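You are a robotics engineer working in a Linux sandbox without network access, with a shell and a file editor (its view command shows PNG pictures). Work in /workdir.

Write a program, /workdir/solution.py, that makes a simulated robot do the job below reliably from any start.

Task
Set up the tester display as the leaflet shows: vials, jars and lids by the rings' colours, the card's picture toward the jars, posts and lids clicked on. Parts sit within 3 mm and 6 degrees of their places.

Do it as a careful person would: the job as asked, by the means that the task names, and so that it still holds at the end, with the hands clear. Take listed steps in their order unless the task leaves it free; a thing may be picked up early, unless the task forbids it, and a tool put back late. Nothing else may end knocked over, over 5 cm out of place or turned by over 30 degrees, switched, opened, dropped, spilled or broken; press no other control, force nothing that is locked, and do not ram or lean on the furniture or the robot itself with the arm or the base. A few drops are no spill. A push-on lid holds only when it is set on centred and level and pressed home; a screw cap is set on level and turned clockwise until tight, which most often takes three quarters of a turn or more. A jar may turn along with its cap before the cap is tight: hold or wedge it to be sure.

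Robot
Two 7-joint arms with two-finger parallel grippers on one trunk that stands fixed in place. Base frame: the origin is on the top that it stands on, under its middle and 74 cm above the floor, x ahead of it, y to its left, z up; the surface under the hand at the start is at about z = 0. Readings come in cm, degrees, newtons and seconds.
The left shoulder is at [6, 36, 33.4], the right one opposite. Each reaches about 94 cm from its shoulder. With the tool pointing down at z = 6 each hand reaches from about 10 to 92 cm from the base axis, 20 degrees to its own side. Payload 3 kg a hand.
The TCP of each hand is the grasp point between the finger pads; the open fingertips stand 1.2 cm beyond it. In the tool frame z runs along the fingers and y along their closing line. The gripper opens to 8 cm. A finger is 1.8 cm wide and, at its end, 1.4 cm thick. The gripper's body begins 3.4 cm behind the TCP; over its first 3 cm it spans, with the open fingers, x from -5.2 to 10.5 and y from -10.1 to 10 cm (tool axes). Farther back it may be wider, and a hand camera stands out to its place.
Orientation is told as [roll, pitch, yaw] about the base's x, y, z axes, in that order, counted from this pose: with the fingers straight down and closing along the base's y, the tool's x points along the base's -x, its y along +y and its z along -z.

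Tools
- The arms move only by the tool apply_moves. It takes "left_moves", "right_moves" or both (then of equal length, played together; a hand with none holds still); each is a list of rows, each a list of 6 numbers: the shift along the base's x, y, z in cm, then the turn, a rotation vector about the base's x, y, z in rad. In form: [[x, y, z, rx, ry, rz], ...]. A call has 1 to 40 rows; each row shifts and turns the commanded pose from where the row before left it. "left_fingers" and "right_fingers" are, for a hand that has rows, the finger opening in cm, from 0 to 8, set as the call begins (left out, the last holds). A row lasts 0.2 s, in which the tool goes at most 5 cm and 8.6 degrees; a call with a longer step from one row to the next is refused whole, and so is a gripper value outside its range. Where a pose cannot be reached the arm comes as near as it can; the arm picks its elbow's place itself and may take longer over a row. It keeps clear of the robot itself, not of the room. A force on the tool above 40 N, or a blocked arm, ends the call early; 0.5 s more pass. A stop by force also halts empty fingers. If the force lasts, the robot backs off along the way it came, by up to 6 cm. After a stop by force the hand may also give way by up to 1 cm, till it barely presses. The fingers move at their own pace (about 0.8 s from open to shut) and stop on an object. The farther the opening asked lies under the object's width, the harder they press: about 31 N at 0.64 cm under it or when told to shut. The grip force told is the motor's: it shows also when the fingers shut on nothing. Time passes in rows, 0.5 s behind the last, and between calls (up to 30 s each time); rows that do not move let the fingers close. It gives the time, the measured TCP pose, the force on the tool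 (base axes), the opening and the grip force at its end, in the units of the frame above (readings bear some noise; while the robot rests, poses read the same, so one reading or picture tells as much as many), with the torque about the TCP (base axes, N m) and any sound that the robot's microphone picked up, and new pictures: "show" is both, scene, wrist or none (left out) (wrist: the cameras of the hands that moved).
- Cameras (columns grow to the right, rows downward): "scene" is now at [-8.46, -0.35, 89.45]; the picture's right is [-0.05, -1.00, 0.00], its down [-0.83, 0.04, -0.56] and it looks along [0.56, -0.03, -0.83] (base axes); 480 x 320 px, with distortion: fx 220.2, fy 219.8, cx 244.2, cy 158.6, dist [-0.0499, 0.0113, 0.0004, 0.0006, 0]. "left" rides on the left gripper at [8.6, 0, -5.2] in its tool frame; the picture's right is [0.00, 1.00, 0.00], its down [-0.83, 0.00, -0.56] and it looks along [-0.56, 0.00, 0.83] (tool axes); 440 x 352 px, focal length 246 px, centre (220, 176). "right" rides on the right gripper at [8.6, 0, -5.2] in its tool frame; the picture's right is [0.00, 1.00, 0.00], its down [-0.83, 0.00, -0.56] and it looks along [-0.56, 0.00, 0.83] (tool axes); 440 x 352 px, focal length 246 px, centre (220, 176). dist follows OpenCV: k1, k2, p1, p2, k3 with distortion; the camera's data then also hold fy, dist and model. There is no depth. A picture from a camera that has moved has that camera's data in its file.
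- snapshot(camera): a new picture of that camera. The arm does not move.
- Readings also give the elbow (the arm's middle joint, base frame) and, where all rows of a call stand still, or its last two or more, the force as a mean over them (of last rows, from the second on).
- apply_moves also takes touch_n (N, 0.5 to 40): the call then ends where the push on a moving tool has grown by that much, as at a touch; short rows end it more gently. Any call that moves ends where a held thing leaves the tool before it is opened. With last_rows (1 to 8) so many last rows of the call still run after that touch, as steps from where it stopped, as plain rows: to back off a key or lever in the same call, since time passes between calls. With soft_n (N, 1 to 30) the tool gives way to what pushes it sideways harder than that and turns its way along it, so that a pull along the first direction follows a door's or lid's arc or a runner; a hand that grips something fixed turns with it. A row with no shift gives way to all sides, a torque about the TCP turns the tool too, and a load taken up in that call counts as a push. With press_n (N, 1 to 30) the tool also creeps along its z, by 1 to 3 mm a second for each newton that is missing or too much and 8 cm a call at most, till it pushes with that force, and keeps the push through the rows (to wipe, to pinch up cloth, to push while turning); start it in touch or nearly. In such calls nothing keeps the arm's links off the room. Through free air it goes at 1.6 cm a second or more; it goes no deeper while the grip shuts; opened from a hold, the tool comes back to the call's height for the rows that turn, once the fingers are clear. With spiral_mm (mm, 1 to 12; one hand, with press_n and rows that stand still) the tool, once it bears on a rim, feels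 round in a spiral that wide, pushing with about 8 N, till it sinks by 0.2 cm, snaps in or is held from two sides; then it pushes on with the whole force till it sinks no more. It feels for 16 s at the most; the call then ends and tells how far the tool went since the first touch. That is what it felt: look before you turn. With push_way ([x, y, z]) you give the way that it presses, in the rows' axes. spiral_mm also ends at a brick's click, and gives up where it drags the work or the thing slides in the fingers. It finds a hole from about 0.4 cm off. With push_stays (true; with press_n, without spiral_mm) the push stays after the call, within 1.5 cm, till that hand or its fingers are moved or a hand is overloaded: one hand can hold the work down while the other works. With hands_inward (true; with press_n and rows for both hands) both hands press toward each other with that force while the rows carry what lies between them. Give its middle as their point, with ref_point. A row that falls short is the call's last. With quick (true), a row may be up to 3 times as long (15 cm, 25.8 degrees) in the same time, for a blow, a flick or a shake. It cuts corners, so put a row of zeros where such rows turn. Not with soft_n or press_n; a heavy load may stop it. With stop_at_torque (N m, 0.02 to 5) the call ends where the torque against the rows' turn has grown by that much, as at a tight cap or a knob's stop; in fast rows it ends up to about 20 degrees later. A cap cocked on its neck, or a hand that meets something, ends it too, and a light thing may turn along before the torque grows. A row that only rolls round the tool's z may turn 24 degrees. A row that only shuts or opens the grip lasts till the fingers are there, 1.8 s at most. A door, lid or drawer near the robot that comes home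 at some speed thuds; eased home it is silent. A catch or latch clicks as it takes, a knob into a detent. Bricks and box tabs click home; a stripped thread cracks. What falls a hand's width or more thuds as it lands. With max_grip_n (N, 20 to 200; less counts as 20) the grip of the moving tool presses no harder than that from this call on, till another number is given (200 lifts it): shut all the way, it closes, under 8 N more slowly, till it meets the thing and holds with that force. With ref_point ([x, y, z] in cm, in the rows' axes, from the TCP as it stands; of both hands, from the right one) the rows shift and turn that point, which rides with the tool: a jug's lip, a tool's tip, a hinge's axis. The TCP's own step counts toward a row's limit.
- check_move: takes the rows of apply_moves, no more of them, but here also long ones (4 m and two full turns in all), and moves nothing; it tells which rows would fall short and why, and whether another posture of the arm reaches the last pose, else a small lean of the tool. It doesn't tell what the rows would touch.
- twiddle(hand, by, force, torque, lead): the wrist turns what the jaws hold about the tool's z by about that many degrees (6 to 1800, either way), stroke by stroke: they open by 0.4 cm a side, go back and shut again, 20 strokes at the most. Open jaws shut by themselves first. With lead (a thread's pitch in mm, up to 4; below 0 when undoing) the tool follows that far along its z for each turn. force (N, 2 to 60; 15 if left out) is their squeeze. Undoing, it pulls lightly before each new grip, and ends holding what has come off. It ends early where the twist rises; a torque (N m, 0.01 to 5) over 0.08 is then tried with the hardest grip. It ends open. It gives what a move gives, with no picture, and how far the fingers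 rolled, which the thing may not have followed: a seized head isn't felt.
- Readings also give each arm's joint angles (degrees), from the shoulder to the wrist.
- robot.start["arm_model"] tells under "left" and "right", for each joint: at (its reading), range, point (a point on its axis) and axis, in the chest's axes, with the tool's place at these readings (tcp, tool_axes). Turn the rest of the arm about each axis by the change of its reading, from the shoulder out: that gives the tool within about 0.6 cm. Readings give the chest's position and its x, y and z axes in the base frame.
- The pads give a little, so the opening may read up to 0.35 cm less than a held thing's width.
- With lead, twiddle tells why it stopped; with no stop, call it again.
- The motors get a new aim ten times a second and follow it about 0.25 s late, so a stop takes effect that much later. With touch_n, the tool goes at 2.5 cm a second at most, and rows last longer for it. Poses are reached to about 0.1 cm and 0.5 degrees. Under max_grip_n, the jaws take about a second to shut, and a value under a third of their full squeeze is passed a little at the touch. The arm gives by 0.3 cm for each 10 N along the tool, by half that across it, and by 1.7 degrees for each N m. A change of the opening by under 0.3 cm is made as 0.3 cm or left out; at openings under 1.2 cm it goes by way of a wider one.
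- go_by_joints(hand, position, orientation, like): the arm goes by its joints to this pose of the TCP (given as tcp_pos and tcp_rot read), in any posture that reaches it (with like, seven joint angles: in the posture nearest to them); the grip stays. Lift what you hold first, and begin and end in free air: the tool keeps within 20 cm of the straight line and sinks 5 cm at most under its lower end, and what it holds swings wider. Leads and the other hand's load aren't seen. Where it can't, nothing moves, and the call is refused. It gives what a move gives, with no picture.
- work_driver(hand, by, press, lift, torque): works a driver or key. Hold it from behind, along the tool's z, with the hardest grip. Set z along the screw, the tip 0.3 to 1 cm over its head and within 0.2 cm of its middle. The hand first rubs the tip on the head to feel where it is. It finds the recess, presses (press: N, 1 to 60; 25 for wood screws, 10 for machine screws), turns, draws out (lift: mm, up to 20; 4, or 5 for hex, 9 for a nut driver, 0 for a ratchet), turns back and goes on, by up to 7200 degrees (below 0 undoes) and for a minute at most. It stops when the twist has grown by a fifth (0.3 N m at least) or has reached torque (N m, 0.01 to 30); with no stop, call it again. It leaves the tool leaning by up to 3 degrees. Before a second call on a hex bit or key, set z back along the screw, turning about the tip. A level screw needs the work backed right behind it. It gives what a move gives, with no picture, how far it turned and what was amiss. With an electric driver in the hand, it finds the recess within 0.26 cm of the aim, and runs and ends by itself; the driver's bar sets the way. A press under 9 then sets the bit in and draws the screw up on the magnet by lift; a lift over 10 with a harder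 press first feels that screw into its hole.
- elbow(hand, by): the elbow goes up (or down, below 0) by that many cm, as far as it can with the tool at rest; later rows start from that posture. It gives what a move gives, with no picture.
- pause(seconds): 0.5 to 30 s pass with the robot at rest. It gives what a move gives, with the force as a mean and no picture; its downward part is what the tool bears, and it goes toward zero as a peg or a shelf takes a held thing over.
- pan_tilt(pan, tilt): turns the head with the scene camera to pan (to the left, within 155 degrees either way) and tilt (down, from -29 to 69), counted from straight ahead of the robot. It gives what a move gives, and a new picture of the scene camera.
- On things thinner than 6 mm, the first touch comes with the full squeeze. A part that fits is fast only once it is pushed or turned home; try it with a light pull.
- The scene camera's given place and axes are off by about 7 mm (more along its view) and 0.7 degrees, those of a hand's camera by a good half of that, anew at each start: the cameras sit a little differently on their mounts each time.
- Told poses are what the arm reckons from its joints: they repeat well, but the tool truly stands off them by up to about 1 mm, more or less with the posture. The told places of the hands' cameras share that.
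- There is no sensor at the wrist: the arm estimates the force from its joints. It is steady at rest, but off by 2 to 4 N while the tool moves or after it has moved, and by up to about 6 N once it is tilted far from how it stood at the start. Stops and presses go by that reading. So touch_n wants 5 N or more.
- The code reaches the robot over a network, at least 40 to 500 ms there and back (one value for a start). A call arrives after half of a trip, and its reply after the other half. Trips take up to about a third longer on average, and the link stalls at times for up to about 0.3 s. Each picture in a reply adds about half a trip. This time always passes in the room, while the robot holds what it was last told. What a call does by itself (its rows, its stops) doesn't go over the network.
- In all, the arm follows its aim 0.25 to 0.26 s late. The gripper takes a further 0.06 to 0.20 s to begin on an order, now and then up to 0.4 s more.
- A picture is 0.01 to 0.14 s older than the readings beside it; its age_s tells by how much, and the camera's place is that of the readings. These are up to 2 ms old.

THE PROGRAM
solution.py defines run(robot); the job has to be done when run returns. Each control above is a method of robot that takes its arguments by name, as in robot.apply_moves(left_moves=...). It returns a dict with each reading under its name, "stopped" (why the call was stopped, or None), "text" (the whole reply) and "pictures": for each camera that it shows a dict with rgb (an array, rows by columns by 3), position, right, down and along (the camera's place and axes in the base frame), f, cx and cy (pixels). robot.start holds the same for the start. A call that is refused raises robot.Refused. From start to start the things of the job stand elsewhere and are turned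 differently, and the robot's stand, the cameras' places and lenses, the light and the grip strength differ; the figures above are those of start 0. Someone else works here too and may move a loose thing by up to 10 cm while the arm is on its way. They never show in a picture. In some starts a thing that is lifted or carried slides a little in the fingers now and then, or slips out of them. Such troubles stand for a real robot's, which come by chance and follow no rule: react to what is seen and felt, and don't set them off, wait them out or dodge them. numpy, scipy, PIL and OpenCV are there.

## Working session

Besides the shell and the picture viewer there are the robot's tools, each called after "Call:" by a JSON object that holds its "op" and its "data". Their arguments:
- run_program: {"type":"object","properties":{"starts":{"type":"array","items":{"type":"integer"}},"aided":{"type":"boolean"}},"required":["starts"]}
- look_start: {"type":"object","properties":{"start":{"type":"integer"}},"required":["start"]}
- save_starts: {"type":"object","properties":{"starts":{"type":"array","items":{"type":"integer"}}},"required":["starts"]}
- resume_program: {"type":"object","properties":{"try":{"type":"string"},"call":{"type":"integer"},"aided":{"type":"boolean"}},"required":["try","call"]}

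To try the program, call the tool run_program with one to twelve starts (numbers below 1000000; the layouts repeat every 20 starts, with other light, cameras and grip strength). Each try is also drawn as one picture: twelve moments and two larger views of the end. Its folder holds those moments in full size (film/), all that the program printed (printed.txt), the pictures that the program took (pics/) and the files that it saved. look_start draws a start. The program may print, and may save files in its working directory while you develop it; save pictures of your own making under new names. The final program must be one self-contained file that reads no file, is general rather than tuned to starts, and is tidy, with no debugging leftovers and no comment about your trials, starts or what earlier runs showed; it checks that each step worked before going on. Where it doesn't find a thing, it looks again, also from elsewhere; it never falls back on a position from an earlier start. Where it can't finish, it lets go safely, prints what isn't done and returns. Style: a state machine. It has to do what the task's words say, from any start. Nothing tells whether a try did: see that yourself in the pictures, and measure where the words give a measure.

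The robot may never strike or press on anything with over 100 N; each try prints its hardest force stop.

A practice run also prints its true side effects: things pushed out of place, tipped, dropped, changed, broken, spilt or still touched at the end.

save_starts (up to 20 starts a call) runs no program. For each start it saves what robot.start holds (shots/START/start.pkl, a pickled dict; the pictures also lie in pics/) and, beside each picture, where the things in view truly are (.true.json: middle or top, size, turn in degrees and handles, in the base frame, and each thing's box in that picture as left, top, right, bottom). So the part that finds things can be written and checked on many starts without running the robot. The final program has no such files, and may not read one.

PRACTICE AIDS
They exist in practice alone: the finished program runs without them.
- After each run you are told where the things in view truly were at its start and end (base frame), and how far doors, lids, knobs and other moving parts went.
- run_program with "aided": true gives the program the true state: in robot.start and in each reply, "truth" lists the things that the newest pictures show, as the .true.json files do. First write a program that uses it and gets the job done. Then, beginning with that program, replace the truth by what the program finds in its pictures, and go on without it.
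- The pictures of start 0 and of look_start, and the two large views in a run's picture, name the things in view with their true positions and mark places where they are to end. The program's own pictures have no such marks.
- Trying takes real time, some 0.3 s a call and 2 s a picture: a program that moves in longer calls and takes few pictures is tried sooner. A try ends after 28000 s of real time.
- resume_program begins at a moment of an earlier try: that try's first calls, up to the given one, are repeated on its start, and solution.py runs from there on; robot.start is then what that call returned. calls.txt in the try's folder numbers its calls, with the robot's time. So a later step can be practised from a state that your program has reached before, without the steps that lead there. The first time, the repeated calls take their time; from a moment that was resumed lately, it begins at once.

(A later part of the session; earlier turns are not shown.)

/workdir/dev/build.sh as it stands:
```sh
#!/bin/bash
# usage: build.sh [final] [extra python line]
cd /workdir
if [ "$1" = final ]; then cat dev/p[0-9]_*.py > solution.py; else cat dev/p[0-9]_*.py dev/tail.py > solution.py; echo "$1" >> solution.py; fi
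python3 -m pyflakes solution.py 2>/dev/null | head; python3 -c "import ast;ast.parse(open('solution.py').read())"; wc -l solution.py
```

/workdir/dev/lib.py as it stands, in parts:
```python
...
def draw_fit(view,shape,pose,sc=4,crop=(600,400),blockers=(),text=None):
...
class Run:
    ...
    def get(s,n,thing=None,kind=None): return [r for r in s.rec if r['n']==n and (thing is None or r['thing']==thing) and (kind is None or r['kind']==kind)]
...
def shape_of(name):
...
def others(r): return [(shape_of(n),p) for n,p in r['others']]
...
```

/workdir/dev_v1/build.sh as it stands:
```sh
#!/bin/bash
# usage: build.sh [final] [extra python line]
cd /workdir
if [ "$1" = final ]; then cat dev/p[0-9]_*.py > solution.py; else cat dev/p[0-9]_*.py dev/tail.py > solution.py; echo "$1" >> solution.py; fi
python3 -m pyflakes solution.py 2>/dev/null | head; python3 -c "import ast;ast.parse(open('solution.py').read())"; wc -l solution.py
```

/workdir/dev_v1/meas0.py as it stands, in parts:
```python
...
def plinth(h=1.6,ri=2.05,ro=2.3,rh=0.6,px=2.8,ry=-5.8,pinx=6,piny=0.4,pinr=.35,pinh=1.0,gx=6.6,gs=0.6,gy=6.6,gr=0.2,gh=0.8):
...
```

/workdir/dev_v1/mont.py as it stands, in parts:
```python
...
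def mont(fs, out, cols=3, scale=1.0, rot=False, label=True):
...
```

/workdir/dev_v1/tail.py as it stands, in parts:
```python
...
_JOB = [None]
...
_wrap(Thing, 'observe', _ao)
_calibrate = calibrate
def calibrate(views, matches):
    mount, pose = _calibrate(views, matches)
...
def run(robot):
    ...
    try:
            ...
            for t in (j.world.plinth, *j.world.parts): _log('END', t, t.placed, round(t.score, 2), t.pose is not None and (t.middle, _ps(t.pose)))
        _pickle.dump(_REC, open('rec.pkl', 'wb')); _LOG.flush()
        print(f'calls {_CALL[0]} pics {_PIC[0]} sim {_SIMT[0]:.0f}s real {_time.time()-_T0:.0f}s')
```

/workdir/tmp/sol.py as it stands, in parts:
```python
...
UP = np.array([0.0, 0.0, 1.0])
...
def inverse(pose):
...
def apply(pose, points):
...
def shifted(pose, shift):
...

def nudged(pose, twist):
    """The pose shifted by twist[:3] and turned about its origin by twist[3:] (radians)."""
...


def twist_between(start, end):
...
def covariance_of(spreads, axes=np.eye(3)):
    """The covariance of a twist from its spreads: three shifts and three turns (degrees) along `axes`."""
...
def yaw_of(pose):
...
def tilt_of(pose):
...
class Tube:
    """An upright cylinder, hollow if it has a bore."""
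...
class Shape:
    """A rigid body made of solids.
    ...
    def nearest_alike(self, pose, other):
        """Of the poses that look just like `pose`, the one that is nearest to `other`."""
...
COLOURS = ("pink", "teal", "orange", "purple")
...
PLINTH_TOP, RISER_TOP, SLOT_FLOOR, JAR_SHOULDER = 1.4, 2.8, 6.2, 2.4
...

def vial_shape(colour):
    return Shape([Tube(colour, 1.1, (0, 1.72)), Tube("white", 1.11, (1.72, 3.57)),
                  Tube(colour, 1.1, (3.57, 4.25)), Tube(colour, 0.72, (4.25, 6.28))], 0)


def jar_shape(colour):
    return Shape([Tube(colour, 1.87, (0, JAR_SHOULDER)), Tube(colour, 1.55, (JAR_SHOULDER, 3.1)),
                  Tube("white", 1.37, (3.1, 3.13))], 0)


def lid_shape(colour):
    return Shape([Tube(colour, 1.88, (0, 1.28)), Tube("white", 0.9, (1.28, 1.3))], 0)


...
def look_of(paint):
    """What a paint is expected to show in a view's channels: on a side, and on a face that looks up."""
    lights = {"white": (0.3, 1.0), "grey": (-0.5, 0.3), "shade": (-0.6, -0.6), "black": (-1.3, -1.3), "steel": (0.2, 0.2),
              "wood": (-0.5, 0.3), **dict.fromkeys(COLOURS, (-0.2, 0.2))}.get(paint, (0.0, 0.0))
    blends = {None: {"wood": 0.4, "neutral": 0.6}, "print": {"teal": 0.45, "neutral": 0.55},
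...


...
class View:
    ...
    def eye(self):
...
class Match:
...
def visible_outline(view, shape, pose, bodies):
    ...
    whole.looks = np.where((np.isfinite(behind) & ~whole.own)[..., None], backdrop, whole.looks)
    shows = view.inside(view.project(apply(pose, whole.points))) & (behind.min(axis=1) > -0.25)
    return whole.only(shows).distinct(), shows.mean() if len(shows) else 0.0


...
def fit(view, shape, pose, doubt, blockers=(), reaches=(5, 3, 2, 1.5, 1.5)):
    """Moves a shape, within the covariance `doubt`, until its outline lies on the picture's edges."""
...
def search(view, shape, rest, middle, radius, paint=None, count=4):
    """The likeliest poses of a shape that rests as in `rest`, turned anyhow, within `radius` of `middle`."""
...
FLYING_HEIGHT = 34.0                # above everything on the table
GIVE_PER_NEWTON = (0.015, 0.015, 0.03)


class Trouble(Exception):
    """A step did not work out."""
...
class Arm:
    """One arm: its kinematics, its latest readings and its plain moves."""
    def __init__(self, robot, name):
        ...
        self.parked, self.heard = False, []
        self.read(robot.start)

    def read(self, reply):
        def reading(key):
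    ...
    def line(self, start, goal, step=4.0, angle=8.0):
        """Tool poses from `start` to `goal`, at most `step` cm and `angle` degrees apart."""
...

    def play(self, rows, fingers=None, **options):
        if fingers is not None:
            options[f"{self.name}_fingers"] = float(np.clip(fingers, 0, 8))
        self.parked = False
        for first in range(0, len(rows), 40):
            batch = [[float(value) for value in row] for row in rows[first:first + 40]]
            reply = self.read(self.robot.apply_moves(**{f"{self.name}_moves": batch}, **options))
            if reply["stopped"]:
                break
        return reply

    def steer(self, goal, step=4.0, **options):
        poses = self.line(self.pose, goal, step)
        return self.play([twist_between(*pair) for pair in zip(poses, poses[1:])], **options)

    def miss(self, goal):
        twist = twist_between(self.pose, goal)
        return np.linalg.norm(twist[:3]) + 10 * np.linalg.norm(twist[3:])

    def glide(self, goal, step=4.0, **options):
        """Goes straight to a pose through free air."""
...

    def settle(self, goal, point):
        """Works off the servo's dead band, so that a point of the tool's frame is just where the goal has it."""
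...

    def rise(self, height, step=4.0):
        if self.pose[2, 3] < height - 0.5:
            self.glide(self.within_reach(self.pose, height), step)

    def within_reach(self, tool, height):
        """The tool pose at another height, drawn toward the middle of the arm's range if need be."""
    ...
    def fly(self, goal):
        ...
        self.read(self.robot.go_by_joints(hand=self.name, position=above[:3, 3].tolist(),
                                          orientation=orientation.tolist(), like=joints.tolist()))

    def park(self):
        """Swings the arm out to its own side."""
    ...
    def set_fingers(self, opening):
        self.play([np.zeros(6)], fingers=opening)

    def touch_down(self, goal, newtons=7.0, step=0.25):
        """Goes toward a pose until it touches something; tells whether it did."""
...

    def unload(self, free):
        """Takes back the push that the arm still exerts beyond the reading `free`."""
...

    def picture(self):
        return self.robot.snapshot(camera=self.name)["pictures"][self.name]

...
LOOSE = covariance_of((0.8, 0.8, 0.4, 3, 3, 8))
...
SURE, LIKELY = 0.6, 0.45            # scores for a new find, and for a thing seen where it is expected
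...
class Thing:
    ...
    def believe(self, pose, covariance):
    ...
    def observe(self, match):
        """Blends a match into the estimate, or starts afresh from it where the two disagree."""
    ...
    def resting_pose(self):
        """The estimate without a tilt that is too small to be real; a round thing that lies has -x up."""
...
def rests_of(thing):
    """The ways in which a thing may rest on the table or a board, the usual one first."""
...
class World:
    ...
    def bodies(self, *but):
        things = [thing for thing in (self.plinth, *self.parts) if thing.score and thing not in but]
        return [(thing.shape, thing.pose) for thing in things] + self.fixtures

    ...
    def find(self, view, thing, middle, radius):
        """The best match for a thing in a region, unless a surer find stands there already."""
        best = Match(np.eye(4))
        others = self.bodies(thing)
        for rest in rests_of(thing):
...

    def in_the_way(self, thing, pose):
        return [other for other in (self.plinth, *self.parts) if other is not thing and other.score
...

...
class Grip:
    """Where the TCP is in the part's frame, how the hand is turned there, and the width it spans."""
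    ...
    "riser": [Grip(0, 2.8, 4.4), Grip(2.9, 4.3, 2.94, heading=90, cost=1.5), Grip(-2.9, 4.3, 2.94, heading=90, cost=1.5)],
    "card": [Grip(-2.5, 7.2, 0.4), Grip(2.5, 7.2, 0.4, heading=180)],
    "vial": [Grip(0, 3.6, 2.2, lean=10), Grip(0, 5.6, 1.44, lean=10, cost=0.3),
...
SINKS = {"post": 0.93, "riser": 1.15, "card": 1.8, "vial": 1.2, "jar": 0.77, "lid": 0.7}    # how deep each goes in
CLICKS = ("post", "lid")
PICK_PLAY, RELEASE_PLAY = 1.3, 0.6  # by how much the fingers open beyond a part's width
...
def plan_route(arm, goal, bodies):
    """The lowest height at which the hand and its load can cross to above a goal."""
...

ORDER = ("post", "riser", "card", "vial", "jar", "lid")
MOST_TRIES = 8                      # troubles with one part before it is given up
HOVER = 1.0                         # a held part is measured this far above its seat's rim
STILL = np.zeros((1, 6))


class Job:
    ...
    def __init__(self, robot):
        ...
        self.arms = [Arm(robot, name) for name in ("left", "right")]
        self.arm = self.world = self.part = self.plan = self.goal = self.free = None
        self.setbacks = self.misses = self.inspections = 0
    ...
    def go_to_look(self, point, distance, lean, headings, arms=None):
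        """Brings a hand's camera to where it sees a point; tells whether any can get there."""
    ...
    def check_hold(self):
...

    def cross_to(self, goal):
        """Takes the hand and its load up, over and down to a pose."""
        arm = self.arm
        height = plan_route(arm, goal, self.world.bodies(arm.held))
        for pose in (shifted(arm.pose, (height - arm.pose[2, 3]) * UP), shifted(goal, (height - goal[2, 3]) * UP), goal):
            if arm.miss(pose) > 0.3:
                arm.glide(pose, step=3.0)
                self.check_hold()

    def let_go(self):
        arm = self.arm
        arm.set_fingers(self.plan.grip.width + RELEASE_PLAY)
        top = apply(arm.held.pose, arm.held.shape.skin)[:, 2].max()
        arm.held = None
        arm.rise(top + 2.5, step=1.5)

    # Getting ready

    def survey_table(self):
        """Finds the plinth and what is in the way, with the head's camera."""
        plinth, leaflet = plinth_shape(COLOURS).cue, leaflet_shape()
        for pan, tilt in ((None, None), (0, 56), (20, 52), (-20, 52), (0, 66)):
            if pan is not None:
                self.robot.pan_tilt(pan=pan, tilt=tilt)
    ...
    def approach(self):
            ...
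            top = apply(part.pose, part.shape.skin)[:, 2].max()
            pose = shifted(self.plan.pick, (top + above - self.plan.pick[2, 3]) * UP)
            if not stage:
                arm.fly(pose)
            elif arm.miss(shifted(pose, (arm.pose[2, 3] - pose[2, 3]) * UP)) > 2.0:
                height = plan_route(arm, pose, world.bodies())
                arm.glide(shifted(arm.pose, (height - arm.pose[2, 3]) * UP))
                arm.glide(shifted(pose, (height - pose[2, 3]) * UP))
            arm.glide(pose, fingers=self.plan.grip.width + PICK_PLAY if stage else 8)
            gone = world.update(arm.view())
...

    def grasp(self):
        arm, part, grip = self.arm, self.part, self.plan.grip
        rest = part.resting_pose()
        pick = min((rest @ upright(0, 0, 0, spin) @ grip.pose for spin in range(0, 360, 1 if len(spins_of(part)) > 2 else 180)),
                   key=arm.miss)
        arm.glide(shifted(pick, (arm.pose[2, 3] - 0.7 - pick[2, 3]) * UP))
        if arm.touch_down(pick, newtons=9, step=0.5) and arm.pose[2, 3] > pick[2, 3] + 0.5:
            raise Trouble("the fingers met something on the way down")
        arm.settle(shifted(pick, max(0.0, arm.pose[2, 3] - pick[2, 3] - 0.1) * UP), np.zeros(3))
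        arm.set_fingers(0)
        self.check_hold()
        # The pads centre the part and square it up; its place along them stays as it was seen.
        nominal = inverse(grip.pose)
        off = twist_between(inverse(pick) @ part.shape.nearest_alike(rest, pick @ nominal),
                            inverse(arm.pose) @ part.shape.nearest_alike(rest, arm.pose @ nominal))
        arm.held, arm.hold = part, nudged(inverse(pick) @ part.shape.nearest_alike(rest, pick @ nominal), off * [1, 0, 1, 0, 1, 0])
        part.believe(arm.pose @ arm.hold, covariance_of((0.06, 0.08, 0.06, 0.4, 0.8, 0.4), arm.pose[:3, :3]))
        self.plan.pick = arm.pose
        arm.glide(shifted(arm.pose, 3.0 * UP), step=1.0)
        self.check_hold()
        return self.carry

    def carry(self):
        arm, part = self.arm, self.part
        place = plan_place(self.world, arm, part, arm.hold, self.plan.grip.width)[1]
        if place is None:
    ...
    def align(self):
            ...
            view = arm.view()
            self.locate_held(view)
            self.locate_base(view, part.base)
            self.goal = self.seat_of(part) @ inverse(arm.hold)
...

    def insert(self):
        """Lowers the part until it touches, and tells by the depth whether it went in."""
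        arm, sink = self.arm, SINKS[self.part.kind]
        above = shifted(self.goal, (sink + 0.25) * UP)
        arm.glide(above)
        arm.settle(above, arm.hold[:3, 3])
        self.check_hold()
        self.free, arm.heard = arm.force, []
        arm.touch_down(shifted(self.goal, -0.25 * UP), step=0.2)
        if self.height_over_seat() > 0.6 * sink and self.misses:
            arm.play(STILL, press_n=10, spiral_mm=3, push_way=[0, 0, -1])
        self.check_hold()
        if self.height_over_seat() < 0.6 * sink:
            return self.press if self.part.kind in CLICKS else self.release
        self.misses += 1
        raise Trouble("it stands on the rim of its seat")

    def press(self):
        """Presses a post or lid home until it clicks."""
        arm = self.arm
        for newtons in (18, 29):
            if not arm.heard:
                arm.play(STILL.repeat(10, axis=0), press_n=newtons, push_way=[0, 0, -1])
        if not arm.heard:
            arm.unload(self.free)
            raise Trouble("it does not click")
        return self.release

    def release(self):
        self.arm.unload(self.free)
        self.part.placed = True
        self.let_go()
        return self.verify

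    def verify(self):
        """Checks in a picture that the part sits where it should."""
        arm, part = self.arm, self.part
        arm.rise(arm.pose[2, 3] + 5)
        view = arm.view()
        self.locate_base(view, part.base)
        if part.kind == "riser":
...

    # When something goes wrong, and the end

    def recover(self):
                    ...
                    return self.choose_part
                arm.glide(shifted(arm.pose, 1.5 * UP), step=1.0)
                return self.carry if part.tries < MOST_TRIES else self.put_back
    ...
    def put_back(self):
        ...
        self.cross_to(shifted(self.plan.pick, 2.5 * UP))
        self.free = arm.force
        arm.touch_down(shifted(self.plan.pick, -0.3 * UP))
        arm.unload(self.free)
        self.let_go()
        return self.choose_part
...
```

```bash
cd /workdir; cat > dev/ed.py <<'E'
def sub(p,a,b,n=1):
    p=f'/workdir/dev/{p}' if not p.startswith('/') else p
    import glob; p=glob.glob(p+'*')[0] if not p.endswith('.py') else p
    s=open(p).read(); assert s.count(a)>=1,(p,a); assert n==0 or s.count(a)==1,('many',p,a); open(p,'w').write(s.replace(a,b))
def between(p,a,b,new):
    import glob; p=glob.glob(f'/workdir/dev/{p}*')[0]
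    s=open(p).read(); i=s.index(a); j=s.index(b,i+1) if b else len(s); open(p,'w').write(s[:i]+new+s[j:])
E
cd dev; python3 - <<'E'
from ed import *
between('p2','def vial_shape','def lid_shape','''def vial_shape(colour):
    return Shape([Tube(colour, 1.1, (0, 1.7)), Tube("white", 1.12, (1.7, 3.58)), Tube(colour, 1.1, (3.58, 4.0)),
                  Tube(colour, 0.95, (4.0, 4.25)), Tube(colour, 0.75, (4.25, 6.28))], 0)


def jar_shape(colour):
    return Shape([Tube(colour, 1.88, (0, JAR_SHOULDER)), Tube(colour, 1.56, (JAR_SHOULDER, 3.08)),
                  Tube("white", 1.38, (3.08, 3.11))], 0)


''')
sub('p3','''"steel": (0.2, 0.2),
              "wood": (-0.5, 0.3), **dict.fromkeys(COLOURS, (-0.2, 0.2))}.get(paint, (0.0, 0.0))''','''"steel": (0.2, 0.2),
              "wood": (-0.5, 0.3)}.get(paint, (0.0, 0.0))''')
sub('p3',"(behind.min(axis=1) > -0.25)","(behind.min(axis=1) > -0.25 - 5 * pixel)")
sub('p4',"GIVE_PER_NEWTON = (0.015, 0.015, 0.03)\n","STILL = np.zeros((1, 6))\n")
sub('p4',"        self.read(robot.start)\n","        self.read(robot.start)\n        self.aim = self.pose                # the commanded pose, which the tool follows within a dead band\n")
between('p4','    def play(self','    def miss(self','''    def play(self, rows, fingers=None, **options):
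        if fingers is not None:
            options[f"{self.name}_fingers"] = float(np.clip(fingers, 0, 8))
        self.parked = False
        for first in range(0, len(rows), 40):
            batch = np.array(rows[first:first + 40])
            reply = self.read(self.robot.apply_moves(**{f"{self.name}_moves": batch.tolist()}, **options))
            for row in batch:
                self.aim = nudged(self.aim, row)
            if reply["stopped"] or "press_n" in options or self.miss(self.aim) > 0.5:
                self.aim = self.pose
                break
        return reply

    def steer(self, goal, step=4.0, **options):
        poses = self.line(self.aim, goal, step)
        return self.play([twist_between(*pair) for pair in zip(poses, poses[1:])], **options)

''')
between('p4','    def settle(self','    def rise(self','')
sub('p4','''        if self.pose[2, 3] < height - 0.5:
            self.glide(self.within_reach(self.pose, height), step)''','''        if self.pose[2, 3] < height - 0.5:
            self.glide(self.within_reach(self.aim, height), step)''')
sub('p4','''orientation=orientation.tolist(), like=joints.tolist()))
''','''orientation=orientation.tolist(), like=joints.tolist()))
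        self.aim = above if self.miss(above) < 0.5 else self.pose
''')
sub('p4',"self.play([np.zeros(6)], fingers=opening)","self.play(STILL, fingers=opening)")
between('p4','    def unload(self','    def picture(self','''    def press(self, newtons, seconds, **options):
        """Keeps up a downward push of that strength."""
        self.play(STILL.repeat(round(5 * seconds), axis=0), press_n=newtons, push_way=[0, 0, -1], **options)

''')
sub('p5','''        things = [thing for thing in (self.plinth, *self.parts) if thing.score and thing not in but]''','''        """Everything to keep off, a missing part included where it was last seen."""
        things = [thing for thing in (self.plinth, *self.parts) if thing.pose is not None and thing not in but]''')
between('p5','''        best = Match(np.eye(4))
        others''','''    def in_the_way''','''        best, others = Match(np.eye(4)), self.bodies(thing)
        last_seen = [] if thing.pose is None else [thing.pose]
        for rest in rests_of(thing):
            for pose in search(view, thing.shape, rest, middle, radius, thing.colour) + last_seen:
                match = fit(view, thing.shape, pose, LOOSE, others, reaches=(7, 4, 3, 2, 1.5))
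                if match.score > max(best.score, SURE) and all(
                        rival is not self.plinth and not rival.placed and rival.score < match.score - 0.1
                        for rival in self.in_the_way(thing, match.pose)):
                    best = match
            if best.score > 0.8:
                break
        return best

''')
sub('p6','"card": [Grip(-2.5, 7.2, 0.4), Grip(2.5, 7.2, 0.4, heading=180)],','"card": [Grip(0, 7.2, 0.4), Grip(0, 7.2, 0.4, heading=180)],')
j='p7'
sub(j,'''ORDER = ("post", "riser", "card", "vial", "jar", "lid")\n''','')
sub(j,'STILL = np.zeros((1, 6))\n','')
sub(j,"self.plan = self.goal = self.free = None","self.plan = self.goal = None")
between(j,'    def cross_to(self','    # Getting ready','''    def cross_to(self, goal):
        """Takes the hand and its load up, over and down to a pose."""
        arm = self.arm
        height = plan_route(arm, goal, self.world.bodies(arm.held))
        for pose in (raised(arm.aim, height), raised(goal, height), goal):
            if arm.miss(pose) > 0.3:
                arm.glide(pose, step=3.0)
                self.check_hold()

    def let_go(self):
        """Opens the fingers a little and draws them off the part."""
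        arm = self.arm
        arm.set_fingers(self.plan.grip.width + RELEASE_PLAY)
        top = apply(arm.held.pose, arm.held.shape.skin)[:, 2].max()
        arm.held = None
        arm.rise(top + 7.0, step=2.0)

    def look_at_seat(self, view, part):
        """Measures a part that should be in its seat; None if the view does not show it there."""
        match = self.world.match(view, part, covariance_of((0.3, 0.3, 0.2, 2, 2, 3)))
        return match if match.quality > LIKELY and match.in_view > 0.35 else None

''')
sub('p1','def nudged(','''def raised(pose, height):
    return shifted(pose, (height - pose[2, 3]) * UP)


def nudged(''')
between(j,'    def grasp(self)','    def carry(self)','''    def grasp(self):
        arm, part, grip = self.arm, self.part, self.plan.grip
        rest = part.resting_pose()
        if tilt_of(rest) < 45:
            rest = part.shape.nearest_alike(rest, self.plan.pick @ inverse(grip.pose))
        if part.kind == "card":
            rest = part.resting_pose()
        pick = rest @ grip.pose
        if arm.miss(raised(pick, arm.pose[2, 3])) > 0.25:
            arm.glide(raised(pick, arm.aim[2, 3]))
        if arm.touch_down(pick, newtons=9, step=0.5) and arm.pose[2, 3] > pick[2, 3] + 0.5:
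            raise Trouble("the fingers met something on the way down")
        arm.set_fingers(0)
        self.check_hold()
        # The pads centre the part and square it up; its place along them stays as it was seen.
        off = twist_between(inverse(grip.pose), inverse(arm.pose) @ rest)
        arm.held, arm.hold = part, nudged(inverse(grip.pose), off * [1, 0, 1, 0, 1, 0])
        swing = 0.4 if tilt_of(rest) < 0.1 else 1.5
        part.believe(arm.pose @ arm.hold, covariance_of((0.1, 0.05, 0.15, 0.3, swing, 0.3), arm.pose[:3, :3]))
        self.plan.pick = arm.pose
        arm.glide(shifted(arm.aim, 3.0 * UP), step=1.0)
        self.check_hold()
        return self.carry

''')
sub(j,'''            self.locate_held(view)
''','''            if part.kind != "card":
                self.locate_held(view)
''')
between(j,'    def insert(self)','    # When something goes wrong','''    def insert(self):
        """Lowers the part until it touches, and tells by the depth whether it went in."""
        arm, sink = self.arm, SINKS[self.part.kind]
        arm.glide(shifted(self.goal, (sink + 0.4) * UP))
        arm.heard = []
        arm.touch_down(shifted(self.goal, -0.3 * UP), step=0.25)
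        if self.height_over_seat() > 0.6 * sink and self.misses:
            arm.press(10, 0.2, spiral_mm=3)
            arm.press(2, 0.6)
        self.check_hold()
        if self.height_over_seat() < 0.6 * sink:
            return self.press if self.part.kind in CLICKS else self.release
        self.misses += 1
        raise Trouble("it stands on the rim of its seat")

    def press(self):
        """Presses a post or lid home until it clicks."""
        arm = self.arm
        for _ in range(2):
            if not arm.heard:
                arm.press(30, 1.4)
        arm.press(2, 0.8)
        if not arm.heard:
            raise Trouble("it does not click")
        return self.release

    def release(self):
        part = self.part
        self.let_go()
        part.placed, part.pose = True, self.seat_of(part)
        return self.verify

    def verify(self):
        """Checks in a picture that the part sits where it should, if need be from the display's front."""
        part, front = self.part, yaw_of(self.world.plinth.pose) + 90
        match = None
        for side in (None, 0, 40, -40)[part.kind == "card":]:
            if side is not None:
                headings = [(abs(off) / 30, front + side + off) for off in range(-45, 46, 15)]
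                if not self.go_to_look(part.middle, 25, 0, headings):
                    continue
            view = self.arm.view()
            self.locate_base(view, part.base)
            match = self.look_at_seat(view, part)
            if match and not out_of_place(part, match.pose, self.seat_of(part)):
                if part.kind == "riser":
                    part.pose = part.shape.nearest_alike(part.pose, part.base.pose)
                print(f"{part}: set")
                return self.choose_part
            if match and side is not None:
                break
        part.placed, part.score = False, 0.0
        if match:
            part.observe(match)
        raise Trouble("it does not sit in its place")

''')
sub(j,'''        self.free = arm.force
        arm.touch_down(shifted(self.plan.pick, -0.3 * UP))
        arm.unload(self.free)
''','''        arm.touch_down(shifted(self.plan.pick, -0.3 * UP))
''')
sub(j,"pose = shifted(self.plan.pick, (top + above - self.plan.pick[2, 3]) * UP)","pose = raised(self.plan.pick, top + above)")
sub(j,'''            elif arm.miss(shifted(pose, (arm.pose[2, 3] - pose[2, 3]) * UP)) > 2.0:
                height = plan_route(arm, pose, world.bodies())
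                arm.glide(shifted(arm.pose, (height - arm.pose[2, 3]) * UP))
                arm.glide(shifted(pose, (height - pose[2, 3]) * UP))
''','''            elif arm.miss(raised(pose, arm.pose[2, 3])) > 2.0:
                height = plan_route(arm, pose, world.bodies())
                arm.rise(height)
                arm.glide(raised(pose, height))
''')
sub(j,"arm.glide(shifted(arm.pose, 1.5 * UP), step=1.0)","arm.glide(shifted(arm.aim, 1.5 * UP), step=1.0)")
# log the servo error
sub('/workdir/dev/tail.py',"_calibrate = calibrate\n","""_play = Arm.play
def _pl(self, rows, fingers=None, **o):
    aim = self.aim
    for row in rows: aim = nudged(aim, np.array(row))
    rep = _play(self, rows, fingers, **o)
    if not rep['stopped'] and 'press_n' not in o: _ERR.append((_CALL[0], self.name, _JOB[0].state_name, twist_between(aim, self.pose)))
    return rep
Arm.play = _pl; _ERR = []
_calibrate = calibrate
""")
sub('/workdir/dev/tail.py',"_pickle.dump(_REC, open('rec.pkl', 'wb'));","_pickle.dump(_REC, open('rec.pkl', 'wb')); _pickle.dump(_ERR, open('err.pkl', 'wb'));")
E
grep -n "shifted(.*\[2, 3\]) \* UP)" p*.py
```

```text
p1_geom.py:50:    return shifted(pose, (height - pose[2, 3]) * UP)
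p4_arm.py:134:        tool = shifted(tool, (height - tool[2, 3]) * UP)
p6_plan.py:138:        while height < FLYING_HEIGHT and clearance(shapes, shifted(tool, (height - tool[2, 3]) * UP), bodies, 1.5) < 1.5:
```

```bash
cd /workdir/dev; python3 - <<'E'
from ed import *
sub('p7','''        rest = part.resting_pose()
        if tilt_of(rest) < 45:
            rest = part.shape.nearest_alike(rest, self.plan.pick @ inverse(grip.pose))
        if part.kind == "card":
            rest = part.resting_pose()
''','''        rest = part.shape.nearest_alike(part.resting_pose(), self.plan.pick @ inverse(grip.pose))
''')
sub('p4',"tool = shifted(tool, (height - tool[2, 3]) * UP)","tool = raised(tool, height)")
sub('p6',"shifted(tool, (height - tool[2, 3]) * UP)","raised(tool, height)")
E
cd ..; dev/build.sh "_STOP = lambda job, name: job.setbacks > 6"; python3 tmp/v.py; python3 - <<'E'
import sys; sys.path.insert(0,'/workdir/dev')
from lib import *
R=Run('012'); import collections
st=collections.defaultdict(list)
for r in R.rec:
    if r['kind'] in('match','held') and r['q']>.5 and r['v']>.4 and r['n']%3==0:
        v=R.view(r); m=fit(v,shape_of(r['thing']),r['pose'],LOOSE,others(r)); st[r['thing'].split()[-1]].append((r['q'],m.quality))
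for k,a in st.items(): a=np.array(a); print(k,len(a),np.percentile(a[:,0],[5,25,50]),np.percentile(a[:,1],[5,25,50]))
E
```

```text
1736 solution.py
post 3 [0.53 0.58 0.64] [0.74 0.78 0.83]
jar 63 [0.74 0.89 0.93] [0.79 0.89 0.94]
lid 42 [0.89 0.94 0.97] [0.9  0.96 0.97]
riser 12 [0.61 0.71 0.77] [0.62 0.73 0.77]
card 8 [0.67 0.94 0.99] [0.72 0.98 0.99]
vial 59 [0.8  0.88 0.93] [0.81 0.9  0.94]
plinth 3 [0.72 0.73 0.73] [0.55 0.55 0.56]
```

Call:
{"op": "run_program", "data": {"starts": [1,2,3]}}

```text
start 1: the program ran to its end; ended at 308 s after 180 calls; force stops 0; side effects: none; picture: runs/013_start1/film.png
truly, at the start (base frame, cm): display plinth middle [53.6, -4.3, 1.3], turned 157.0 degrees; display riser middle [47.6, -29.9, 2.6], turned 122.0 degrees; header card middle [36.2, -32.5, 4.8], turned 90.0 degrees; pink serum vial middle [58.0, -29.7, 3.8], turned 90.0 degrees; pink cream jar middle [59.0, 20.5, 2.2], turned 90.0 degrees; teal serum vial middle [66.0, -40.9, 3.2], turned -92.0 degrees; teal cream jar middle [67.0, 18.6, 1.6], turned 165.0 degrees; orange serum vial middle [66.5, -23.7, 3.2], turned 60.0 degrees; orange cream jar middle [52.0, 20.5, 2.2], turned 90.0 degrees; purple serum vial middle [67.0, -35.9, 3.2], turned 108.0 degrees; purple cream jar middle [52.0, 27.7, 2.2], turned 90.0 degrees; card post middle [41.0, 35.5, 4.6], turned 90.0 degrees; card post middle [52.0, 35.5, 4.6], turned 90.0 degrees; pink jar lid middle [38.0, 27.7, 1.3], turned 90.0 degrees; teal jar lid middle [38.0, 20.5, 1.3], turned 90.0 degrees; orange jar lid middle [44.0, 25.9, 1.3], turned -104.0 degrees
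truly, at the end (base frame, cm): display plinth middle [53.7, -4.4, 1.3], turned 157.0 degrees; display riser middle [53.2, -5.7, 3.4], turned 157.0 degrees; header card middle [36.2, -32.5, 4.8], turned 90.0 degrees; pink serum vial middle [58.0, -29.7, 3.8], turned 90.0 degrees; teal serum vial middle [66.0, -40.9, 3.2], turned -92.0 degrees; orange serum vial middle [66.5, -23.7, 3.2], turned 60.0 degrees; purple serum vial middle [67.0, -35.9, 3.2], turned 108.0 degrees; card post middle [44.5, -8.2, 5.4], turned -23.0 degrees; card post middle [57.3, -13.7, 5.4], turned -23.0 degrees; display board middle [48.0, -32.5, 1.1], turned 90.0 degrees; display leaflet middle [20.1, -2.4, 13.3], turned 94.0 degrees; printed yellow t-shirt middle [32.9, -56.3, 3.2], its own corners (two of the hem, then the upper outer ends) [[32.5, -48.4, 0.1], [33.3, -55.6, 0.1], [23.1, -61.2, 0.1], [40.6, -50.8, 0.1]], the middle of its top edge [30.7, -64.7, 0.5], 20% lying open
align (post): the plinth is not seen where it stood
post: set
post: set
riser: set
size_up (card): it is not where it was
approach (card): it has been moved
approach (card): it has been moved
approach (card): it has been moved
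approach (card): it has been moved
size_up (card): it is not where it was
stopped early
calls 180 pics 40 sim 307s real 296s

start 2: the program ran to its end; ended at 416 s after 234 calls; force stops 0; side effects: none; picture: runs/013_start2/film.png
truly, at the start (base frame, cm): display plinth middle [51.3, 3.3, 1.3], turned -107.0 degrees; display riser middle [46.5, -27.5, 2.6], turned 90.0 degrees; header card middle [36.2, -27.5, 4.8], turned 90.0 degrees; pink serum vial middle [59.1, -27.3, 3.8], turned 7.0 degrees; pink cream jar middle [67.6, 32.8, 1.6], turned 168.0 degrees; teal serum vial middle [66.7, -33.4, 1.1], turned -91.0 degrees; teal cream jar middle [59.0, 32.7, 2.2], turned 90.0 degrees; orange serum vial middle [67.6, -17.1, 3.2], turned 137.0 degrees; orange cream jar middle [52.0, 25.5, 2.2], turned 90.0 degrees; purple serum vial middle [65.4, -26.3, 3.2], turned 68.0 degrees; purple cream jar middle [52.0, 32.7, 2.2], turned 90.0 degrees; card post middle [41.0, 40.5, 4.6], turned 90.0 degrees; card post middle [52.0, 40.5, 4.6], turned 90.0 degrees; pink jar lid middle [38.0, 32.7, 1.3], turned 90.0 degrees; teal jar lid middle [38.0, 25.5, 1.3], turned 90.0 degrees; orange jar lid middle [45.0, 32.7, 1.3], turned 90.0 degrees
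truly, at the end (base frame, cm): display plinth middle [51.4, 3.3, 1.3], turned -107.0 degrees; display riser middle [52.7, 3.0, 3.4], turned -107.0 degrees; header card middle [58.2, 1.5, 11.8], turned -107.0 degrees; pink serum vial middle [55.2, 11.3, 7.4], turned 33.0 degrees; pink cream jar middle [67.6, 32.8, 1.6], turned 168.0 degrees; teal serum vial middle [66.7, -33.4, 1.1], turned -91.0 degrees; teal cream jar middle [59.0, 32.7, 2.2], turned 90.0 degrees; orange serum vial middle [51.8, 0.3, 7.4], turned 157.0 degrees; orange cream jar middle [52.0, 25.5, 2.2], turned 90.0 degrees; purple serum vial middle [50.1, -5.3, 7.4], turned 98.0 degrees; purple cream jar middle [52.0, 32.7, 2.2], turned 90.0 degrees; card post middle [56.2, -5.4, 5.4], turned 73.0 degrees; card post middle [60.2, 8.0, 5.4], turned 73.0 degrees; pink jar lid middle [38.0, 32.7, 1.3], turned 90.0 degrees; teal jar lid middle [38.0, 25.5, 1.3], turned 90.0 degrees; orange jar lid middle [45.0, 32.7, 1.3], turned 90.0 degrees
align (post): the plinth is not seen where it stood
post: set
post: set
riser: set
card: set
pink vial: set
purple vial: set
orange vial: set
approach (teal vial): no grip is free and in reach
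approach (teal vial): no grip is free and in reach
approach (teal vial): no grip is free and in reach
approach (teal vial): no grip is free and in reach
approach (teal vial): no grip is free and in reach
approach (teal vial): no grip is free and in reach
stopped early
calls 234 pics 51 sim 415s real 438s

start 3: the program ran to its end; ended at 596 s after 346 calls; force stops 0; side effects: none; picture: runs/013_start3/film.png
truly, at the start (base frame, cm): display plinth middle [54.0, -6.2, 1.3], turned 177.0 degrees; display riser middle [49.1, -42.2, 2.6], turned 21.0 degrees; header card middle [35.8, -35.0, 4.8], turned 89.0 degrees; pink serum vial middle [65.7, -32.9, 3.2], turned 168.0 degrees; pink cream jar middle [58.8, 13.0, 2.2], turned 125.0 degrees; teal serum vial middle [67.4, -48.5, 3.2], turned 119.0 degrees; teal cream jar middle [67.2, 25.3, 1.6], turned -176.0 degrees; orange serum vial middle [54.2, -29.6, 3.8], turned 10.0 degrees; orange cream jar middle [51.4, 13.3, 2.2], turned -147.0 degrees; purple serum vial middle [66.1, -42.4, 3.2], turned -77.0 degrees; purple cream jar middle [52.0, 22.7, 2.2], turned 90.0 degrees; card post middle [41.0, 30.5, 4.6], turned 90.0 degrees; card post middle [52.0, 30.5, 4.6], turned 90.0 degrees; pink jar lid middle [38.0, 22.7, 1.3], turned 90.0 degrees; teal jar lid middle [38.0, 15.5, 1.3], turned 90.0 degrees; orange jar lid middle [45.0, 22.7, 1.3], turned 90.0 degrees
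truly, at the end (base frame, cm): display plinth middle [53.8, -6.3, 1.3], turned 176.0 degrees; display riser middle [53.7, -7.7, 3.4], turned 176.0 degrees; header card middle [53.5, -13.3, 11.8], turned 176.0 degrees; pink serum vial middle [62.4, -8.3, 7.4], turned -120.0 degrees; pink cream jar middle [62.9, -1.4, 3.0], turned 109.0 degrees; teal serum vial middle [56.6, -7.9, 7.4], turned -127.0 degrees; teal cream jar middle [57.1, -0.9, 3.0], turned 160.0 degrees; orange serum vial middle [50.8, -7.4, 7.4], turned -21.0 degrees; orange cream jar middle [51.3, -0.6, 3.0], turned -139.0 degrees; purple serum vial middle [45.0, -7.0, 7.4], turned -54.0 degrees; purple cream jar middle [45.5, -0.2, 3.0], turned 62.0 degrees; card post middle [46.4, -12.9, 5.4], turned 176.0 degrees; card post middle [60.4, -13.8, 5.4], turned -3.0 degrees; pink jar lid middle [38.0, 22.7, 1.3], turned 90.0 degrees; teal jar lid middle [38.0, 15.5, 1.3], turned 90.0 degrees; orange jar lid middle [45.0, 22.7, 1.3], turned 90.0 degrees
insert (post): it stands on the rim of its seat
post: set
post: set
riser: set
card: set
orange vial: set
insert (pink vial): it stands on the rim of its seat
pink vial: set
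purple vial: set
teal vial: set
purple jar: set
teal jar: set
orange jar: set
pink jar: set
approach (purple lid): it is not where it was
approach (purple lid): it is not where it was
approach (purple lid): it is not where it was
approach (purple lid): it is not where it was
approach (purple lid): it is not where it was
stopped early
calls 346 pics 74 sim 596s real 644s
```

```bash
cd /workdir; cat > dev/lg.sh <<'E'
#!/bin/bash
# lg.sh RUN  : context before each trouble
f=$(ls -d /workdir/runs/$1*|head -1)/log.txt
grep -n -B${2:-4} "!! TROUBLE" $f | cut -c1-${3:-190} | head -${4:-40}
E
chmod +x dev/lg.sh; dev/lg.sh 013_start1 4 190 34; dev/lg.sh 013_start2 3 190 10;  dev/lg.sh 013_start3 5 190 30
```

```text
143-[ 74   141s r 134]     pic 18 left
144-[ 74   141s r 134]   held post q0.68 v0.91 meas [-0.    0.07 -0.01 -0.56 -0.09 -0.09] sd [0.11 0.08 0.09 0.58 0.6  0.75] used [ 0.    0.01 -0.   -0.1  -0.03 -0.01]
145-[ 74   141s r 134]   match 18 plinth q0.38 v0.65 (53.65,-4.31,0.00) y156.7 t0.1 d [0.02 0.06 0.01]
146-[ 74   141s r 134]   find 18 plinth q0.00 v0.00 
147:[ 74   141s r 134] !! TROUBLE align post the plinth is not seen where it stood
--
257-[131   229s r 233]     go_by l 0  [31.42, -32.77, 33.95] [0.1, 0.0, 0.3] F [-1.5, 0.8, 1.1] g 2.39 J [68, 36, 2, 65, -1, 79, 70] ez 54.09  
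258-[132   230s r 234]     apply l 3 {'left_fingers': 8.0} [31.54, -32.76, 23.51] [0.1, 0.1, 0.3] F [-0.8, 1.4, 0.6] g 7.94 J [68, 39, 2, 76, -2, 65, 71] ez 52.8  
259-[133   230s r 234]     pic 30 left
260-[133   230s r 234]   find 30 card q0.00 v0.00 
261:[133   230s r 234] !! TROUBLE size_up card it is not where it was
--
284-[146   256s r 254]     go_by l 0  [35.64, -31.83, 34.05] [7.9, -3.8, -92.8] F [-1.1, 1.8, -0.5] g 7.94 J [65, 32, 3, 74, -8, 68, -22] ez 55.99  
285-[147   257s r 255]     apply l 4 {'left_fingers': 8.0} [35.65, -31.87, 20.75] [7.9, -3.7, -92.6] F [-1.3, 0.8, 1.1] g 7.94 J [67, 38, 1, 84, -8, 52, -20] ez 53.31  
286-[148   257s r 256]     pic 33 left
287-[148   257s r 256]   match 33 card q1.00 v0.78 (36.92,-30.08,2.54) y89.6 t8.1 d [0.3  2.28 0.74]
288:[148   257s r 256] !! TROUBLE approach card it has been moved
--
303-[156   271s r 267]     apply l 4 {'left_fingers': 8.0} [36.53, -32.73, 19.99] [-6.2, 0.8, -90.7] F [-0.3, 0.8, 0.5] g 7.94 J [65, 48, 0, 65, 5, 71, -28] ez 48.4  
304-[157   271s r 267]     pic 35 left
305-[157   271s r 267]   match 35 card q0.38 v1.00 (35.41,-35.06,2.10) y88.8 t6.3 d [-0.31 -2.46  0.68]
306-[157   271s r 268]   find 35 card q0.97 v0.76 (35.74,-29.65,3.12) y90.3 t6.3
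307:[157   271s r 268] !! TROUBLE approach card it has been moved
--
321-[164   284s r 277]     go_by l 0  [36.0, -32.61, 34.03] [5.6, -0.1, -90.4] F [-1.2, 1.6, 0.6] g 7.94 J [66, 38, 3, 62, -7, 77, -21] ez 53.21  
322-[165   286s r 278]     apply l 4 {'left_fingers': 8.0} [35.97, -32.61, 19.74] [5.6, -0.2, -90.3] F [-0.5, 1.1, 1.1] g 7.94 J [67, 43, 1, 76, -6, 60, -20] ez 51.0  
323-[166   286s r 279]     pic 37 left
324-[166   286s r 279]   match 37 card q1.00 v0.78 (36.68,-30.04,2.68) y89.8 t5.3 d [0.01 2.59 1.41]
325:[166   286s r 279] !! TROUBLE approach card it has been moved
--
340-[174   300s r 290]     apply l 4 {'left_fingers': 8.0} [36.63, -32.77, 20.17] [-6.3, 1.2, -91.2] F [0.3, 1.9, 0.7] g 7.94 J [64, 49, 0, 63, 5, 72, -28] ez 48.1  
341-[175   300s r 290]     pic 39 left
342-[175   300s r 290]   match 39 card q0.37 v1.00 (35.28,-35.12,1.92) y88.5 t8.1 d [-0.5  -2.59  0.46]
343-[175   300s r 290]   find 39 card q0.96 v0.80 (35.66,-29.98,2.96) y90.1 t4.7
128-[ 70   132s r 130]   held post q0.80 v0.66 meas [ 0.02  0.   -0.02  0.08  1.19 -0.21] sd [0.1  0.07 0.08 0.56 0.69 0.62] used [-0.02  0.   -0.03  0.02  0.31 -0.05]
129-[ 70   132s r 130]   match 17 plinth q0.41 v0.61 (51.31,3.29,0.05) y-106.9 t0.1 d [ 0.07 -0.06  0.06]
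130-[ 70   132s r 130]   find 17 plinth q0.00 v0.00 
131:[ 70   132s r 130] !! TROUBLE align post the plinth is not seen where it stood
--
403-[209   356s r 381]   find 46 teal vial q0.94 v1.00 (63.39,-33.32,0.97) y169.8 t93.0
404-[209   356s r 381] == approach teal vial 
405-[209   356s r 383]   plan teal vial (63.39,-33.32,0.97) y169.3 t93.0 None 1.0s
406:[209   356s r 383] !! TROUBLE approach teal vial no grip is free and in reach
--
115-[ 62   117s r 117]   held post q0.82 v0.74 meas [-0.04 -0.04  0.03  0.3   1.13 -0.06] sd [0.11 0.08 0.09 0.58 0.7  0.77] used [-0.04 -0.01  0.01  0.04  0.3  -0.01]
116-[ 62   117s r 117]   match 15 plinth q0.79 v0.69 (54.13,-6.33,0.09) y178.0 t0.2 d [ 0.01 -0.16  0.09]
117-[ 62   117s r 117] == insert post 
118-[ 63   118s r 118]     apply l 1  [61.0, -13.58, 8.95] [-0.2, -0.4, 177.7] F [0.8, 0.8, 0.2] g 1.8 J [28, 54, 20, 75, -20, 55, -131] ez 45.81  
119-[ 64   120s r 120]     apply l 7 {'touch_n': 7.0} [60.98, -13.63, 8.52] [-0.2, -0.4, 177.7] F [0.7, 0.7, 1.4] g 1.8 J [28, 54, 20, 75, -20, 54, -131] ez 45.61 STOP stopped in row 5 (left
120:[ 64   120s r 120] !! TROUBLE insert post it stands on the rim of its seat
--
337-[178   303s r 324]   match 38 plinth q0.91 v0.52 (54.16,-6.06,0.05) y177.3 t0.1 d [0.11 0.08 0.08]
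338-[178   303s r 324]   match 38 riser q0.73 v0.86 (54.07,-7.44,1.51) y177.3 t0.1 d [-0.01 -0.02 -0.05]
339-[178   303s r 324] == insert pink vial 
340-[179   305s r 325]     apply r 1  [62.86, -7.8, 9.54] [0.0, -9.9, -137.8] F [-0.1, 0.4, 0.9] g 2.08 J [15, 38, 14, 99, -14, 54, -187] ez 53.19  
341-[180   306s r 327]     apply r 8 {'touch_n': 7.0} [62.86, -7.8, 8.86] [0.0, -9.9, -137.8] F [0.5, 0.5, 2.2] g 2.08 J [15, 39, 14, 99, -14, 54, -187] ez 52.89 STOP stopped in row 5 (right
342:[180   306s r 327] !! TROUBLE insert pink vial it stands on the rim of its seat
--
606-[308   524s r 577]     go_by l 0  [44.28, 14.59, 34.04] [-0.1, -8.1, -59.3] F [0.8, 0.3, -0.1] g 4.37 J [26, -23, 2, 143, 6, 53, -35] ez 65.7  
607-[309   526s r 578]     apply l 6 {'left_fingers': 8.0} [44.31, 14.62, 12.1] [-0.1, -8.0, -59.4] F [-0.3, 0.9, -0.1] g 7.96 J [27, 5, 3, 153, 14, 16, -43] ez 64.21  
608-[310   526s r 578]     pic 66 left
609-[310   526s r 578]   match 66 purple lid q0.26 v1.00 (44.21,14.76,0.86) y-14.3 t0.9 d [-0.1   0.1   0.12]
610-[310   526s r 578]   find 66 purple lid q0.00 v0.00 
611:[310   526s r 578] !! TROUBLE approach purple lid it is not where it was
--
630-[317   545s r 595]     go_by l 0  [44.25, 14.65, 34.03] [0.1, -8.1, -59.5] F [0.6, 0.8, -0.9] g 7.96 J [27, -23, 1, 143, 6, 53, -35] ez 65.7  
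631-[318   547s r 596]     apply l 6 {'left_fingers': 8.0} [44.22, 14.63, 12.06] [0.1, -8.2, -59.7] F [-0.2, 0.4, 0.4] g 7.96 J [28, 5, 2, 154, 15, 15, -43] ez 64.22  
632-[319   547s r 597]     pic 68 left
633-[319   547s r 597]   match 68 purple lid q0.28 v1.00 (44.21,14.73,0.83) y-15.6 t0.9 d [-0.06  0.12  0.12]
634-[319   547s r 597]   find 68 purple lid q0.00 v0.00 
635:[319   547s r 597] !! TROUBLE approach purple lid it is not where it was
--
654-[326   562s r 612]     go_by l 0  [44.31, 14.61, 34.01] [0.0, -7.8, -59.4] F [-0.1, 1.3, -0.2] g 7.96 J [27, -23, 1, 143, 6, 53, -35] ez 65.7  
655-[327   564s r 613]     apply l 6 {'left_fingers': 8.0} [44.28, 14.61, 12.07] [0.0, -7.8, -59.5] F [-0.7, 2.3, -0.1] g 7.96 J [28, 5, 2, 153, 14, 16, -43] ez 64.2  
```

```bash
cd /workdir; cat > tmp/v.py <<'E'
import sys; sys.path.insert(0,'/workdir/dev')
from lib import *
A,B,C=Run('013_start1'),Run('013_start2'),Run('013_start3')
def full(R,n,th,kind='match',sc=1.3):
    r=R.get(n,th,kind)[0]; return draw_fit(R.view(r),shape_of(th),r['pose'],sc,None,others(r),f"{n} {th} q{r['q']:.2f}")
ims=[full(A,18,'plinth'),full(B,17,'plinth'),full(C,66,'purple lid'),full(A,30,'card','find'),full(A,33,'card'),full(A,35,'card'),full(A,32,'card','find'),full(B,46,'teal vial','find'),full(C,15,'plinth')]
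mont(ims,'/workdir/tmp/m.png',3)
E
python3 tmp/v.py; grep -n "card" runs/013_start1/log.txt | head -12 | cut -c1-170
```

```text
60:[ 43    82s r  74]   find 11 card q0.00 v0.00 
74:[ 43    82s r  80]   find 11 card q0.00 v0.00 
86:[ 48    99s r  94]   find 12 card q1.00 v1.00 (36.06,-32.54,0.65) y89.9 t1.3
253:[128   219s r 225]   plan card (36.23,-32.74,0.84) y90.1 t0.7 ('left', (0, 7.2, 0.4, 180, 0.0, 0.0), -90, -23, np.float64(0.91)) 0.0s
254:[128   219s r 225] == size_up card 
260:[133   230s r 234]   find 30 card q0.00 v0.00 
261:[133   230s r 234] !! TROUBLE size_up card it is not where it was
262:[133   230s r 234] == recover card 
265:[135   234s r 237] == choose_part card 
266:[135   234s r 237] == find_parts card 
271:[139   241s r 243]   find 31 card q0.99 v1.00 (36.41,-32.56,0.79) y90.3 t0.9
272:[139   241s r 243] == choose_part card 
```

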